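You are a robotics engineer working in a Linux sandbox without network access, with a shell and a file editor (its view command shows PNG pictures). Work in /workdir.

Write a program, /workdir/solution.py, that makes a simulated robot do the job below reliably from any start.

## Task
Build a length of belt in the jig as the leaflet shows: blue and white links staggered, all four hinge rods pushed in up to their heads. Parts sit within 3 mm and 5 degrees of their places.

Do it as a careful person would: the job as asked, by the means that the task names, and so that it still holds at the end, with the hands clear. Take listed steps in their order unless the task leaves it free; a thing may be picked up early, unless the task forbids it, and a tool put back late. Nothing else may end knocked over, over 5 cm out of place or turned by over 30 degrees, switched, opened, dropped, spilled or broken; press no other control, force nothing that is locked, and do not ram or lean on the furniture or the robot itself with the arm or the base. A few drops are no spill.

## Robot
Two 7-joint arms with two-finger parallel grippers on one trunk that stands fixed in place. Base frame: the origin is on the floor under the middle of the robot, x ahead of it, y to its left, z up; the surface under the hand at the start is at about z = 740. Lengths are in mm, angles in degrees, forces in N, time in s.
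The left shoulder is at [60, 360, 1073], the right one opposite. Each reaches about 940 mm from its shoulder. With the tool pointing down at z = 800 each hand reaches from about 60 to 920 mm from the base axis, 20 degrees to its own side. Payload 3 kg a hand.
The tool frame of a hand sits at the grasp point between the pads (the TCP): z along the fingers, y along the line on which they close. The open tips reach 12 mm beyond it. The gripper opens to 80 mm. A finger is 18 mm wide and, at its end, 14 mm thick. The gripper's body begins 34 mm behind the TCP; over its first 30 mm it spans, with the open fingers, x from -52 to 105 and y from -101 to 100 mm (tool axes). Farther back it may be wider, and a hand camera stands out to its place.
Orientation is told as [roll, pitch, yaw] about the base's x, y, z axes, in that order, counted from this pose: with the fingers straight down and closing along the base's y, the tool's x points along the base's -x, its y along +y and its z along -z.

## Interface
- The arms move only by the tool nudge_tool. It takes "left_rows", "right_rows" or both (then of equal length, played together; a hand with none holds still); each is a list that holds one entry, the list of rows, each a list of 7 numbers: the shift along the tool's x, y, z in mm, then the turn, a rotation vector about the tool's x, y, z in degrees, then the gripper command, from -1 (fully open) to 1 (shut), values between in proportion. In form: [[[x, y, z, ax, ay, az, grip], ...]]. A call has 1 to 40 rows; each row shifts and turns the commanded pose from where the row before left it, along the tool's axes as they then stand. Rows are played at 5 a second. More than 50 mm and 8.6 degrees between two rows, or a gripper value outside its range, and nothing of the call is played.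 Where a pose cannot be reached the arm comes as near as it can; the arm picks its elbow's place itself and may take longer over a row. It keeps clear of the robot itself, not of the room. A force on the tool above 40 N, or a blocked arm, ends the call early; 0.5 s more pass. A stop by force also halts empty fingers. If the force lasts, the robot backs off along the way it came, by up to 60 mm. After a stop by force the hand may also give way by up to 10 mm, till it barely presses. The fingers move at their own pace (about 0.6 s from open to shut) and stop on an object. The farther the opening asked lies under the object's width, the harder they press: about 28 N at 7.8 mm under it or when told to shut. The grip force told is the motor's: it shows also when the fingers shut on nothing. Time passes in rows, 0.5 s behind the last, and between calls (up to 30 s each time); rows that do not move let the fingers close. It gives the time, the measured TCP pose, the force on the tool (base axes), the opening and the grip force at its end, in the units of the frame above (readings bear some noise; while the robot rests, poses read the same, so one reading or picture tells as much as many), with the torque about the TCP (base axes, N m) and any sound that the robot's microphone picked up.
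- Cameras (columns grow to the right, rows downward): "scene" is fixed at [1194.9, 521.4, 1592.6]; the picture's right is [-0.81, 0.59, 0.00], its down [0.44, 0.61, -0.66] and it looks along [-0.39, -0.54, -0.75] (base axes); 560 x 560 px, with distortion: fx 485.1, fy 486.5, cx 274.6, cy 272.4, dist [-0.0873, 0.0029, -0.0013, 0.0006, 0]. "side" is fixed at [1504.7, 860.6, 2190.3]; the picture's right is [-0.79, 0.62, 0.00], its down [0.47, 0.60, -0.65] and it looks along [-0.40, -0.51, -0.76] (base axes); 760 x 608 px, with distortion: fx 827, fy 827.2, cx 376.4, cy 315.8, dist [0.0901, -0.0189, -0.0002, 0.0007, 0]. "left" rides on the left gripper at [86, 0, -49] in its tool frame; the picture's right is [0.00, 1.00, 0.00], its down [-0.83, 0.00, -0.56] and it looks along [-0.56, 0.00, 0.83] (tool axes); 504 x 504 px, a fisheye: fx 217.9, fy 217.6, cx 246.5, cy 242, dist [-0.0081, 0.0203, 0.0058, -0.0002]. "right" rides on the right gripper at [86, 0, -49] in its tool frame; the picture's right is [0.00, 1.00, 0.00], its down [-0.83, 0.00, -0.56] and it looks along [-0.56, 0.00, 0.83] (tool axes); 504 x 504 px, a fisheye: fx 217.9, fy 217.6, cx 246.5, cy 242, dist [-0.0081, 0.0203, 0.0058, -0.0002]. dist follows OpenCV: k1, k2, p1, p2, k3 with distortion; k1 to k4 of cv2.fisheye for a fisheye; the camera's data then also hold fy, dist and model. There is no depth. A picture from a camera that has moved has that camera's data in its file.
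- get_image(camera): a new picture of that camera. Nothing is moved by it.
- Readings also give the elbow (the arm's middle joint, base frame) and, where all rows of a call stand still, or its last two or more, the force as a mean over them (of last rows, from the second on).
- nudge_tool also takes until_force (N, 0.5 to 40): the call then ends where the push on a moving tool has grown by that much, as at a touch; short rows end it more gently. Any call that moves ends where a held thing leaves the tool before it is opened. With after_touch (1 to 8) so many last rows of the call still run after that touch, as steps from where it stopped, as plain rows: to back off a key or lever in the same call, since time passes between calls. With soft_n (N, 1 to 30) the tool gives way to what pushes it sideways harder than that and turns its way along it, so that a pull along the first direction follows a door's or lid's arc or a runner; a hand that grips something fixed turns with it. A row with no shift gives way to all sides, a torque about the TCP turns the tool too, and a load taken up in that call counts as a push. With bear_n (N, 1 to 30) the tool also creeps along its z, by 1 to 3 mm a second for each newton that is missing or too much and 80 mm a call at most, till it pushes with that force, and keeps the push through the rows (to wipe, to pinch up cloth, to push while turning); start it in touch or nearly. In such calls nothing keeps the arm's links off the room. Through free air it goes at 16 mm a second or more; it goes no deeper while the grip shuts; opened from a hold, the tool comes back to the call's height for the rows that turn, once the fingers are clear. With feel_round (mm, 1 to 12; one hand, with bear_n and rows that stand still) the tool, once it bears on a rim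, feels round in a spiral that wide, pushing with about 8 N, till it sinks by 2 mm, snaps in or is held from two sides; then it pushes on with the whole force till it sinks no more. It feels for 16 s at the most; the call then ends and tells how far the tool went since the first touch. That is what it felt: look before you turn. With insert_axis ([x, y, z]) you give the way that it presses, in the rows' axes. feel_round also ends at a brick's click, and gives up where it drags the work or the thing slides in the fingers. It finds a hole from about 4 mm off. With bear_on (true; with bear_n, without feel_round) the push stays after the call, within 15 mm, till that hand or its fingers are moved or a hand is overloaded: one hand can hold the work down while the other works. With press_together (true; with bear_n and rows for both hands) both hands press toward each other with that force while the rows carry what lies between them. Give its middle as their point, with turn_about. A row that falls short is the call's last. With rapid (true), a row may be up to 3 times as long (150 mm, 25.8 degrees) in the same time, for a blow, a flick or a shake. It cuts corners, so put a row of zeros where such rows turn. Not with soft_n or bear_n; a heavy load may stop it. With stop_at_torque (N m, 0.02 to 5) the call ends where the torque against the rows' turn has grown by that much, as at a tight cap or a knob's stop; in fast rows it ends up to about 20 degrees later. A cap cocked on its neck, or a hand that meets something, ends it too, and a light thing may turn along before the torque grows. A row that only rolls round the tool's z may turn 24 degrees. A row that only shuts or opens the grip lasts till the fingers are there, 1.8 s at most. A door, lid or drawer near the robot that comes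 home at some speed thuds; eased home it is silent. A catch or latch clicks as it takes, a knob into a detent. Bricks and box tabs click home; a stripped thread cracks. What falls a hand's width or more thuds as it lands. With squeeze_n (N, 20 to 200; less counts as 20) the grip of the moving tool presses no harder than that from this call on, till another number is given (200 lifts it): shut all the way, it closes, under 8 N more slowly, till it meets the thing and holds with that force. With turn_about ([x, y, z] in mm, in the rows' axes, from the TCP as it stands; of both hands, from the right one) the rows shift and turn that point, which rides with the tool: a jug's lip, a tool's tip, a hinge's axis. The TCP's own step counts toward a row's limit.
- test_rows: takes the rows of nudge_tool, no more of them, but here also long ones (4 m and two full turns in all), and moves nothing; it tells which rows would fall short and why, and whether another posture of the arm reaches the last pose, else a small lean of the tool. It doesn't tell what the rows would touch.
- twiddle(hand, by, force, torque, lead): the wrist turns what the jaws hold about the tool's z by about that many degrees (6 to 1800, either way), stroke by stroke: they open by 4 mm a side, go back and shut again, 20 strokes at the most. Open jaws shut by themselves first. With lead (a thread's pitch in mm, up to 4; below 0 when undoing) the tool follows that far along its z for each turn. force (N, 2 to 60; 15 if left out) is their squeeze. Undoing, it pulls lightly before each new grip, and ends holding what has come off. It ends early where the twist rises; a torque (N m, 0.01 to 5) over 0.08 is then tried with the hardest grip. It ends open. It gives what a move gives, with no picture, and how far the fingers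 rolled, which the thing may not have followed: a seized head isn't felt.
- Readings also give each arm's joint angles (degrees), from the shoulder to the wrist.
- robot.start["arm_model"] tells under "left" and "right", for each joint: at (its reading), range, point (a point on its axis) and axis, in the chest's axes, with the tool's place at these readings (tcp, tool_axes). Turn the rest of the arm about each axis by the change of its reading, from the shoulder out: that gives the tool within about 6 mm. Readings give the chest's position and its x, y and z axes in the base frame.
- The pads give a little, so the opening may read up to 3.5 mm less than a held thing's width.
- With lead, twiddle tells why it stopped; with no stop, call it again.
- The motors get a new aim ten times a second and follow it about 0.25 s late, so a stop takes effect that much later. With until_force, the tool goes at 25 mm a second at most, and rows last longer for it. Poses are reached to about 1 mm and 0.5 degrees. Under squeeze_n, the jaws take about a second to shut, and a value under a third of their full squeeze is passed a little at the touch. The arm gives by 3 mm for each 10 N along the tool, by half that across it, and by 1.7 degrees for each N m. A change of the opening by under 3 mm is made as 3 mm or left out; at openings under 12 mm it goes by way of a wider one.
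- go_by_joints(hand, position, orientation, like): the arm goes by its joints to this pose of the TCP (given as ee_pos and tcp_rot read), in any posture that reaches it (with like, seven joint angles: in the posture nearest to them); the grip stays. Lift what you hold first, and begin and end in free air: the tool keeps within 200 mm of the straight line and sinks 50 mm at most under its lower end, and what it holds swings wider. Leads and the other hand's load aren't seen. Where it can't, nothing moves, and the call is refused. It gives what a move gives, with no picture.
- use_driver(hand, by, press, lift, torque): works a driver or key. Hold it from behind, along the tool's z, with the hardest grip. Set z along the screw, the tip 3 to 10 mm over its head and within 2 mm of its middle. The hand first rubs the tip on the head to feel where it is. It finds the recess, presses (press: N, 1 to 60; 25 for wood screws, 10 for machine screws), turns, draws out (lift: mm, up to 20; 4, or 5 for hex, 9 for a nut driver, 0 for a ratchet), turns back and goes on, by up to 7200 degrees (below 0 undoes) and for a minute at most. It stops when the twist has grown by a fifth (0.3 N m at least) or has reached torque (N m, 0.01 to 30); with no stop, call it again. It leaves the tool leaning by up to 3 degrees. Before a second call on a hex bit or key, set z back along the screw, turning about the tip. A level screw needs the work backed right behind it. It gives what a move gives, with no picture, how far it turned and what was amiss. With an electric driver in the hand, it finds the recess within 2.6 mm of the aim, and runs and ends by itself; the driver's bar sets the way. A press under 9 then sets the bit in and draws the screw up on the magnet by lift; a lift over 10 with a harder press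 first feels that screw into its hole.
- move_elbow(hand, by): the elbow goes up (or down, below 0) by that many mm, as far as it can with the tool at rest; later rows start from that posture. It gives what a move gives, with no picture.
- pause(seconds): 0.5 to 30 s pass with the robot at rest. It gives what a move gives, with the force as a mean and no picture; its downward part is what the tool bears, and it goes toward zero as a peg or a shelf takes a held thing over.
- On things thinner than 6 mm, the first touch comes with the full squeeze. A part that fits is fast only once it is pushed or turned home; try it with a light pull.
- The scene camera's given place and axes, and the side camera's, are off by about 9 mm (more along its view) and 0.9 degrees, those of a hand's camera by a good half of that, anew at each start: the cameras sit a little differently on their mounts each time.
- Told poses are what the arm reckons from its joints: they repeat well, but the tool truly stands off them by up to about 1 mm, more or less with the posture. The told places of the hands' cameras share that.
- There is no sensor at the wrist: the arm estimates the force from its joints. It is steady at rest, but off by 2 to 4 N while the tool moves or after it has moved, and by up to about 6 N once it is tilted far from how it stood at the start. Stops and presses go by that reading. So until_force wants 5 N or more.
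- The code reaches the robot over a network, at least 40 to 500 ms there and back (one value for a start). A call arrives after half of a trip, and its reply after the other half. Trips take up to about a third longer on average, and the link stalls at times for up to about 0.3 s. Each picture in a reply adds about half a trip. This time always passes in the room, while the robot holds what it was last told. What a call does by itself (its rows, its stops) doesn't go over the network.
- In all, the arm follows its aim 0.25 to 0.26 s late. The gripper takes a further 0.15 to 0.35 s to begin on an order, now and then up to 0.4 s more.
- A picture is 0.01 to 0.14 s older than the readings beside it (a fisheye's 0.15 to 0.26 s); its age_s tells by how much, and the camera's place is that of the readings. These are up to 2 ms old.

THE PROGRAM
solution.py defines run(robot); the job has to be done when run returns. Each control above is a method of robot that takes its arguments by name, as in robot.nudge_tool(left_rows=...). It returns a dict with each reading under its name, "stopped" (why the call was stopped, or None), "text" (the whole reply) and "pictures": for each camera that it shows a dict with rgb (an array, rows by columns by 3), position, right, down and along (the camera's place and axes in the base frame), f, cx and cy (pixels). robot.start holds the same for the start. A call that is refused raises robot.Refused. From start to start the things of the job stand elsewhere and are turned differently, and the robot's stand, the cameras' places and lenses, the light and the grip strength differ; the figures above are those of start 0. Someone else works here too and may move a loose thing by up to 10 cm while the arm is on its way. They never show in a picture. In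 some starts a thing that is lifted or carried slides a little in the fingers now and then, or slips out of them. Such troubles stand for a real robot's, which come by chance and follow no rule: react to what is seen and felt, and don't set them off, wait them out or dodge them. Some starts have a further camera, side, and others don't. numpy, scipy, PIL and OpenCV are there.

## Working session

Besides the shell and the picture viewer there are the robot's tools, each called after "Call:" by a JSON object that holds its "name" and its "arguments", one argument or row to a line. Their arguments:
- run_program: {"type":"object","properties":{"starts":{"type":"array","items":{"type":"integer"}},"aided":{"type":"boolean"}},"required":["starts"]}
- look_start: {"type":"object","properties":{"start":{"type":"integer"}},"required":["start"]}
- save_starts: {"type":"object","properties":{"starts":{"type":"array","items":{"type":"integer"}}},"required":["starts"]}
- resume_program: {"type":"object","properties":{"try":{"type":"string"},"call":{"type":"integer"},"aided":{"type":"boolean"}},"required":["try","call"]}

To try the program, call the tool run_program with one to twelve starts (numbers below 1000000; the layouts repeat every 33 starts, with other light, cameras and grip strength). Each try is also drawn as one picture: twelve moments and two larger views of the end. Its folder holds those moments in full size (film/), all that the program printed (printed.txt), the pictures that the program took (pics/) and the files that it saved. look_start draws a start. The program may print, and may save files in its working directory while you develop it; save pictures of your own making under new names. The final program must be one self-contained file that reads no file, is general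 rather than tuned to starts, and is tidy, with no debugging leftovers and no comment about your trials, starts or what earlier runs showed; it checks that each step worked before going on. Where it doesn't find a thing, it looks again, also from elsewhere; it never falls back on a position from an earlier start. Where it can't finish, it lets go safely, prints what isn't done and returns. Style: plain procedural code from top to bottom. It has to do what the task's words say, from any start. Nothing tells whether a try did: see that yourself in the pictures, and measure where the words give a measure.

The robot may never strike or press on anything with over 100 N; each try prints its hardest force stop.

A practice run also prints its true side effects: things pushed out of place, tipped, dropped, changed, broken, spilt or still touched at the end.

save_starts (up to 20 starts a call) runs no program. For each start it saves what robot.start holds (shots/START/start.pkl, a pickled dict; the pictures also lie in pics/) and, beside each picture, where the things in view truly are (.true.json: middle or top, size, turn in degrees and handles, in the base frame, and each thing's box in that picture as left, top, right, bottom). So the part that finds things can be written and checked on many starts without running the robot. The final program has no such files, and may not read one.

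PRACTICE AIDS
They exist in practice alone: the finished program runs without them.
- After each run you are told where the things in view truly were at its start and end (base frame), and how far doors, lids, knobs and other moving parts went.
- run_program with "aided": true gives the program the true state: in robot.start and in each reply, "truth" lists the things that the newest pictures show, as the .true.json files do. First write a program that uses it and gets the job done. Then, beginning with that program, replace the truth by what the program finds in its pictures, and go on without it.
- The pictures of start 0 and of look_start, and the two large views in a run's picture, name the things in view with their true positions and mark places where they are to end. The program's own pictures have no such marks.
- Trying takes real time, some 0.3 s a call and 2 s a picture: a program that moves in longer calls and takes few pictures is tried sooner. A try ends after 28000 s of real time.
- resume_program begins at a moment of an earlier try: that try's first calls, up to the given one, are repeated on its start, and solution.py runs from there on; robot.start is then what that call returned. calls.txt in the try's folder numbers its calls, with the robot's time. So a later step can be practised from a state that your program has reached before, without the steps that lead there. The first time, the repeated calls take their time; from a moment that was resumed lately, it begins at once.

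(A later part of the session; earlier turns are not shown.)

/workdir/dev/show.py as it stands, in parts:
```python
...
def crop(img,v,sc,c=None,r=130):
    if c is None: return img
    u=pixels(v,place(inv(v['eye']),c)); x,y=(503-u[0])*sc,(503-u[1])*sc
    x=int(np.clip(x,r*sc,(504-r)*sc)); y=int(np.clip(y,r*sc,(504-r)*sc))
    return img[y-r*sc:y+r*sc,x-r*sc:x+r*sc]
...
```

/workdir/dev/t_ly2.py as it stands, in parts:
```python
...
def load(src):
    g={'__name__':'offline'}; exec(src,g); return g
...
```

```bash
cd /workdir; python3 - <<'E'
import glob, json, os
for s in range(582,594):
    out=[]
    for f in sorted(glob.glob(f'runs/056_start{s}/pics/*.json')):
        n=int(os.path.basename(f).split('_')[0])
        if n: out.append((n,os.path.basename(f).split('_')[1][0],round(json.load(open(f))['position'][2])))
    print(s,' '.join(f'{n}{h}:{z}' + ('*' if z>938 and k>9 else '') for k,(n,h,z) in enumerate(out) if k>9)); print()
E
```

```text
582 79r:862 88r:884 98r:866 109r:893 119l:862 128l:882 137l:864 147l:891 152l:862 162l:883 166l:865 178l:892 182l:862 192l:883 202l:865 213l:893 218l:849 228l:870 235l:851 246l:880 257r:862 266r:884 275r:863 286r:891 295l:862 303l:883 307l:865 318l:894 323l:849 332l:870 341l:851 352l:879 356l:913 364r:835 373r:814 381r:808 386r:808 396r:871 400r:914 405r:835 412r:815 420r:810 427r:811 437r:871 442r:915 447r:836 455r:814 463r:808 474r:809 485r:871 489r:835 497r:814 504r:809 519r:808 529r:871 530r:871 532r:871 533r:871

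583 72l:811 85l:802 95l:862 104l:883 115l:864 126l:893 132l:862 146l:944* 151l:862 161l:882 170l:864 181l:891 186l:861 194l:883 199l:865 204l:891 209l:862 218l:883 228l:868 238l:897 247r:863 257r:884 267r:865 276r:893 286l:862 290l:944* 295l:862 303l:883 313l:869 323l:897 327l:861 340l:944* 345l:849 352l:869 358l:852 369l:878 373l:862 382l:882 392l:866 402l:893 406l:913 415r:835 423r:814 426r:808 438r:807 448r:872 452r:914 457r:835 470r:945* 474r:945* 479r:945* 484r:914 488r:838 495r:815 498r:812 502r:812 513r:871 517r:914 522r:835 529r:814 538r:809 543r:806 550r:805 561r:871 565r:835 573r:814 578r:808 582r:809 593r:872 594r:872 595r:872 596r:872

584 74r:899 83r:890 93r:863 102r:884 112r:866 124r:893 129r:863 139r:884 148r:866 154r:893 159r:862 168r:883 173r:864 184r:892 189r:862 198r:884 208r:866 219r:893 225r:863 233r:884 243r:866 254r:894 258r:849 267r:871 274r:852 279r:880 289l:826 301l:846 311l:828 321l:853 325l:862 335l:883 344l:866 351l:892 355l:914 360l:834 369l:813 373l:808 388l:808 398l:871 402l:913 408l:834 416l:813 424l:808 434l:808 445l:870 449l:914 454l:834 462l:813 465l:808 470l:807 480l:870 485l:834 493l:814 496l:808 509l:807 519l:870 520l:870 521l:870 522l:870

585 75r:813 79r:945* 86r:913 100r:904 110r:862 119r:884 129r:866 140r:894 145r:863 155r:884 159r:866 167r:893 171r:862 180r:884 184r:865 195r:894 204l:876 213l:896 223l:878 233l:905 237l:836 245l:857 255l:840 266l:867 274r:877 284r:898 291r:880 302r:907 311l:849 324l:870 333l:850 344l:878 354r:837 363r:858 372r:841 383r:869 387r:915 395l:834 403l:813 410l:808 414l:806 425l:870 429l:913 434l:834 443l:813 451l:807 461l:806 471l:871 475l:913 480l:834 488l:813 491l:807 504l:807 515l:871 519l:833 526l:813 529l:806 543l:807 553l:870 554l:870 556l:870 557l:870

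586 69l:862 78l:852 89l:898 98l:889 113r:862 122r:882 132r:864 143r:892 148r:861 158r:883 168r:864 179r:893 183r:861 192r:883 201r:864 210r:892 219l:862 228l:883 235l:865 242l:892 246l:862 255l:883 264l:865 275l:892 279l:862 288l:883 297l:864 308l:891 318r:862 327r:883 337r:864 347r:891 351r:862 360r:883 369r:864 380r:893 384r:913 393l:834 402l:814 405l:808 420l:808 430l:870 434l:913 439l:834 447l:813 450l:807 465l:807 475l:870 479l:913 485l:834 496l:813 503l:808 510l:808 520l:870 524l:834 533l:813 538l:808 546l:807 557l:870 558l:870 559l:870 560l:870

587 68l:893 78l:884 88l:862 98l:883 108l:865 119l:893 129r:863 139r:883 143r:864 149r:893 154r:862 163r:884 172r:863 183r:893 193l:862 204l:883 214l:864 220l:893 225l:861 235l:883 244l:874 253l:900 257l:862 266l:882 270l:863 275l:890 285r:850 295r:871 304r:852 315r:880 319r:862 328r:884 337r:866 347r:894 352r:914 361l:834 370l:814 375l:807 390l:807 400l:871 404l:913 410l:834 421l:945* 426l:945* 431l:914 436l:834 444l:813 447l:807 454l:807 465l:871 469l:914 474l:834 485l:945* 490l:944* 495l:914 500l:834 508l:814 511l:808 523l:808 536l:870 540l:834 548l:814 556l:808 571l:807 581l:870 582l:870 583l:870 584l:870

588 73l:901 84l:892 95l:862 105l:882 111l:864 117l:893 122l:862 131l:882 141l:863 152l:891 157l:862 166l:882 176l:864 187l:892 192l:861 202l:883 212l:865 219l:893 223l:862 232l:883 241l:864 252l:893 256l:876 266l:897 276l:878 286l:906 292l:849 299l:870 309l:851 319l:880 324l:862 333l:882 343l:865 353l:893 357l:913 366r:835 374r:814 378r:808 383r:808 394r:871 398r:914 403r:835 412r:815 416r:808 430r:808 441r:871 445r:914 450r:835 459r:813 462r:809 466r:808 477r:871 481r:835 489r:817 497r:807 512r:808 523r:840 524r:840 525r:840 526r:840 534r:871 535r:871 536r:871 537r:871

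589 68l:861 79l:882 87l:864 98l:891 103l:861 112l:882 120l:869 132l:897 137l:861 148l:881 157l:864 169l:892 179r:863 188r:884 197r:866 208r:894 218l:861 228l:881 232l:864 243l:892 247l:861 256l:882 260l:863 268l:891 272l:861 281l:882 290l:863 300l:893 309r:863 319r:883 328r:865 339r:894 343r:915 349r:835 356r:814 364r:808 372r:808 383r:872 387r:914 392r:835 401r:814 409r:809 414r:808 425r:871 429r:914 434r:835 443r:814 448r:808 452r:808 463r:871 467r:835 475r:814 484r:808 491r:800 495r:813 497r:801 504r:802 514r:804 524r:871 525r:871 526r:871 527r:871

590 72l:862 82l:882 88l:865 97l:892 108r:863 119r:884 128r:865 140r:893 149l:862 158l:883 162l:864 168l:892 179r:862 188r:884 198r:866 209r:893 219l:849 227l:870 237l:851 242l:879 252r:862 264r:945* 269r:863 278r:884 288r:864 298r:893 308l:862 317l:883 326l:863 337l:892 346r:862 357r:884 366r:866 374r:893 378r:914 383r:835 390r:814 393r:807 408r:808 419r:872 423r:914 428r:835 436r:814 439r:808 453r:809 464r:871 468r:914 473r:835 482r:814 490r:808 497r:810 512r:871 516r:835 528r:945* 532r:945* 536r:835 544r:815 547r:810 556r:810 566r:872 567r:872 568r:872 569r:872

591 69l:892 79l:884 90l:862 101l:882 111l:866 122l:892 127l:862 136l:883 146l:864 157l:893 163l:861 171l:883 180l:864 187l:892 192l:861 202l:883 206l:864 211l:892 221r:863 231r:884 241r:866 251r:895 256r:862 265r:884 275r:865 286r:894 295l:861 304l:883 313l:864 324l:892 328l:849 338l:870 345l:848 352l:852 363l:879 367l:913 376r:836 384r:814 387r:808 392r:808 402r:871 406r:915 412r:835 420r:814 423r:808 438r:808 449r:871 453r:914 458r:834 466r:814 469r:808 482r:808 493r:871 497r:835 505r:814 510r:808 522r:808 532r:871 533r:871 534r:871 535r:871

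592 69l:862 79l:852 95r:863 106r:884 111r:865 117r:893 121r:863 133r:884 141r:866 153r:892 157r:863 166r:884 176r:865 187r:892 191r:863 200r:883 205r:866 210r:893 215r:862 223r:884 233r:865 244r:893 253l:861 262l:882 272l:865 280l:891 290r:896 301r:917 310r:898 321r:924 330l:861 340l:882 347l:865 358l:893 362l:913 366l:834 375l:813 379l:814 382l:810 390l:810 400l:855 404l:913 409l:834 417l:813 425l:806 436l:808 447l:870 451l:914 456l:835 464l:814 468l:807 480l:807 491l:871 495l:834 504l:813 508l:814 517l:806 522l:808 532l:870 533l:870 534l:870 535l:870

593 75r:862 80r:945* 85r:863 94r:884 104r:865 116r:893 121r:862 130r:884 140r:865 151r:893 161l:862 170l:883 180l:864 191l:891 196l:862 207l:882 217l:872 228l:900 238r:863 246r:884 250r:866 256r:893 260r:862 270r:884 279r:864 290r:892 294r:862 303r:884 312r:864 318r:893 326l:861 339l:883 343l:865 349l:892 353l:914 361r:835 369r:815 377r:802 391r:804 401r:872 405r:914 411r:835 419r:814 422r:808 437r:807 449r:872 453r:914 458r:835 466r:814 475r:809 480r:808 492r:871 496r:835 504r:814 507r:809 511r:809 522r:871 523r:872 524r:872 525r:872
```

```bash
cd /workdir; python3 - <<'E'
from PIL import Image, ImageDraw; import glob
ev=[(583,(132,146)),(583,(286,290)),(583,(327,340)),(583,(457,470)),(585,(75,79)),(587,(410,421)),(587,(474,485)),(590,(252,264)),(590,(516,528)),(593,(75,80))]
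M=Image.new('RGB',(4*440,5*440))
for k,(s,ns) in enumerate(ev):
    for j,n in enumerate(ns):
        f=glob.glob(f'runs/056_start{s}/pics/{n:03d}_*.png')[0]
        im=Image.open(f).convert('RGB').crop((72,40,432,400)).resize((440,440),Image.LANCZOS)
        ImageDraw.Draw(im).text((4,4),f'{s} #{n}',fill=(255,255,0))
        M.paste(im,((k%2*2+j)*440,k//2*440))
M.save('/tmp/ev.png')
E
sed -n 75,82p runs/056_start593/calls.txt
```

```text
75 140.3 s go_by_joints
76 141.6 s go_by_joints
77 142.8 s nudge_tool
78 142.9 s get_image
79 143.8 s nudge_tool
80 145.3 s nudge_tool
81 146.5 s nudge_tool
82 147.5 s nudge_tool
```

View /tmp/ev.png

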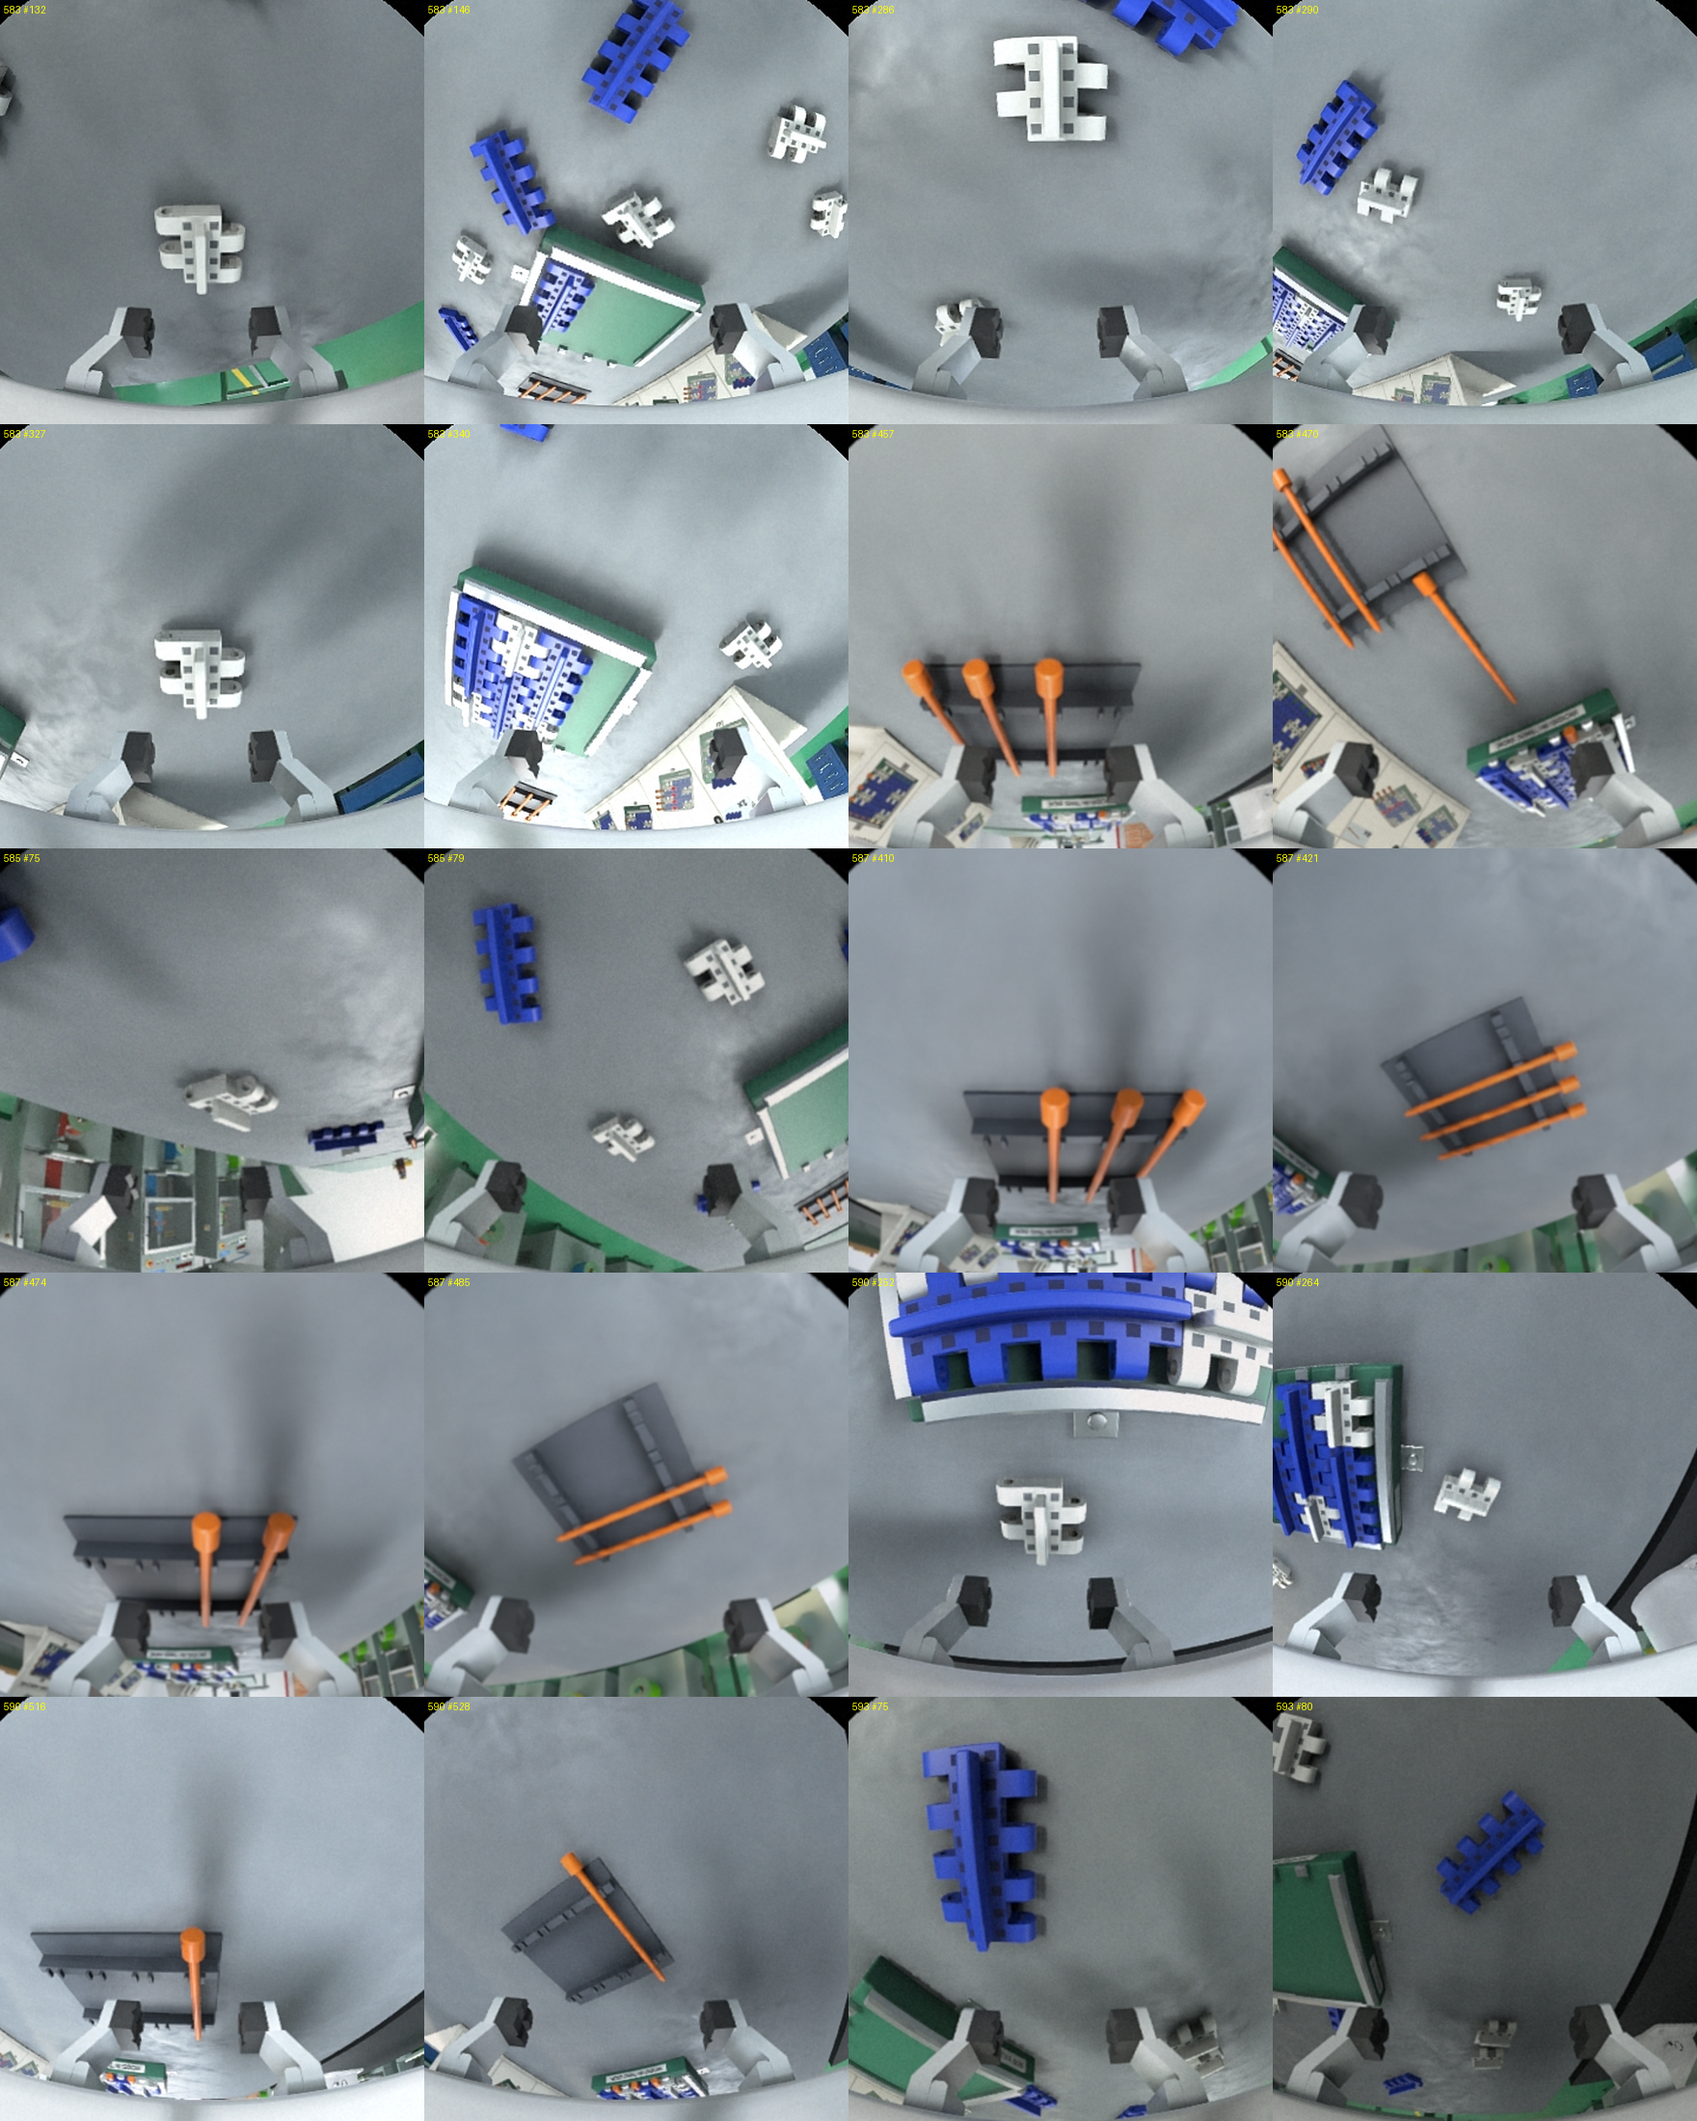

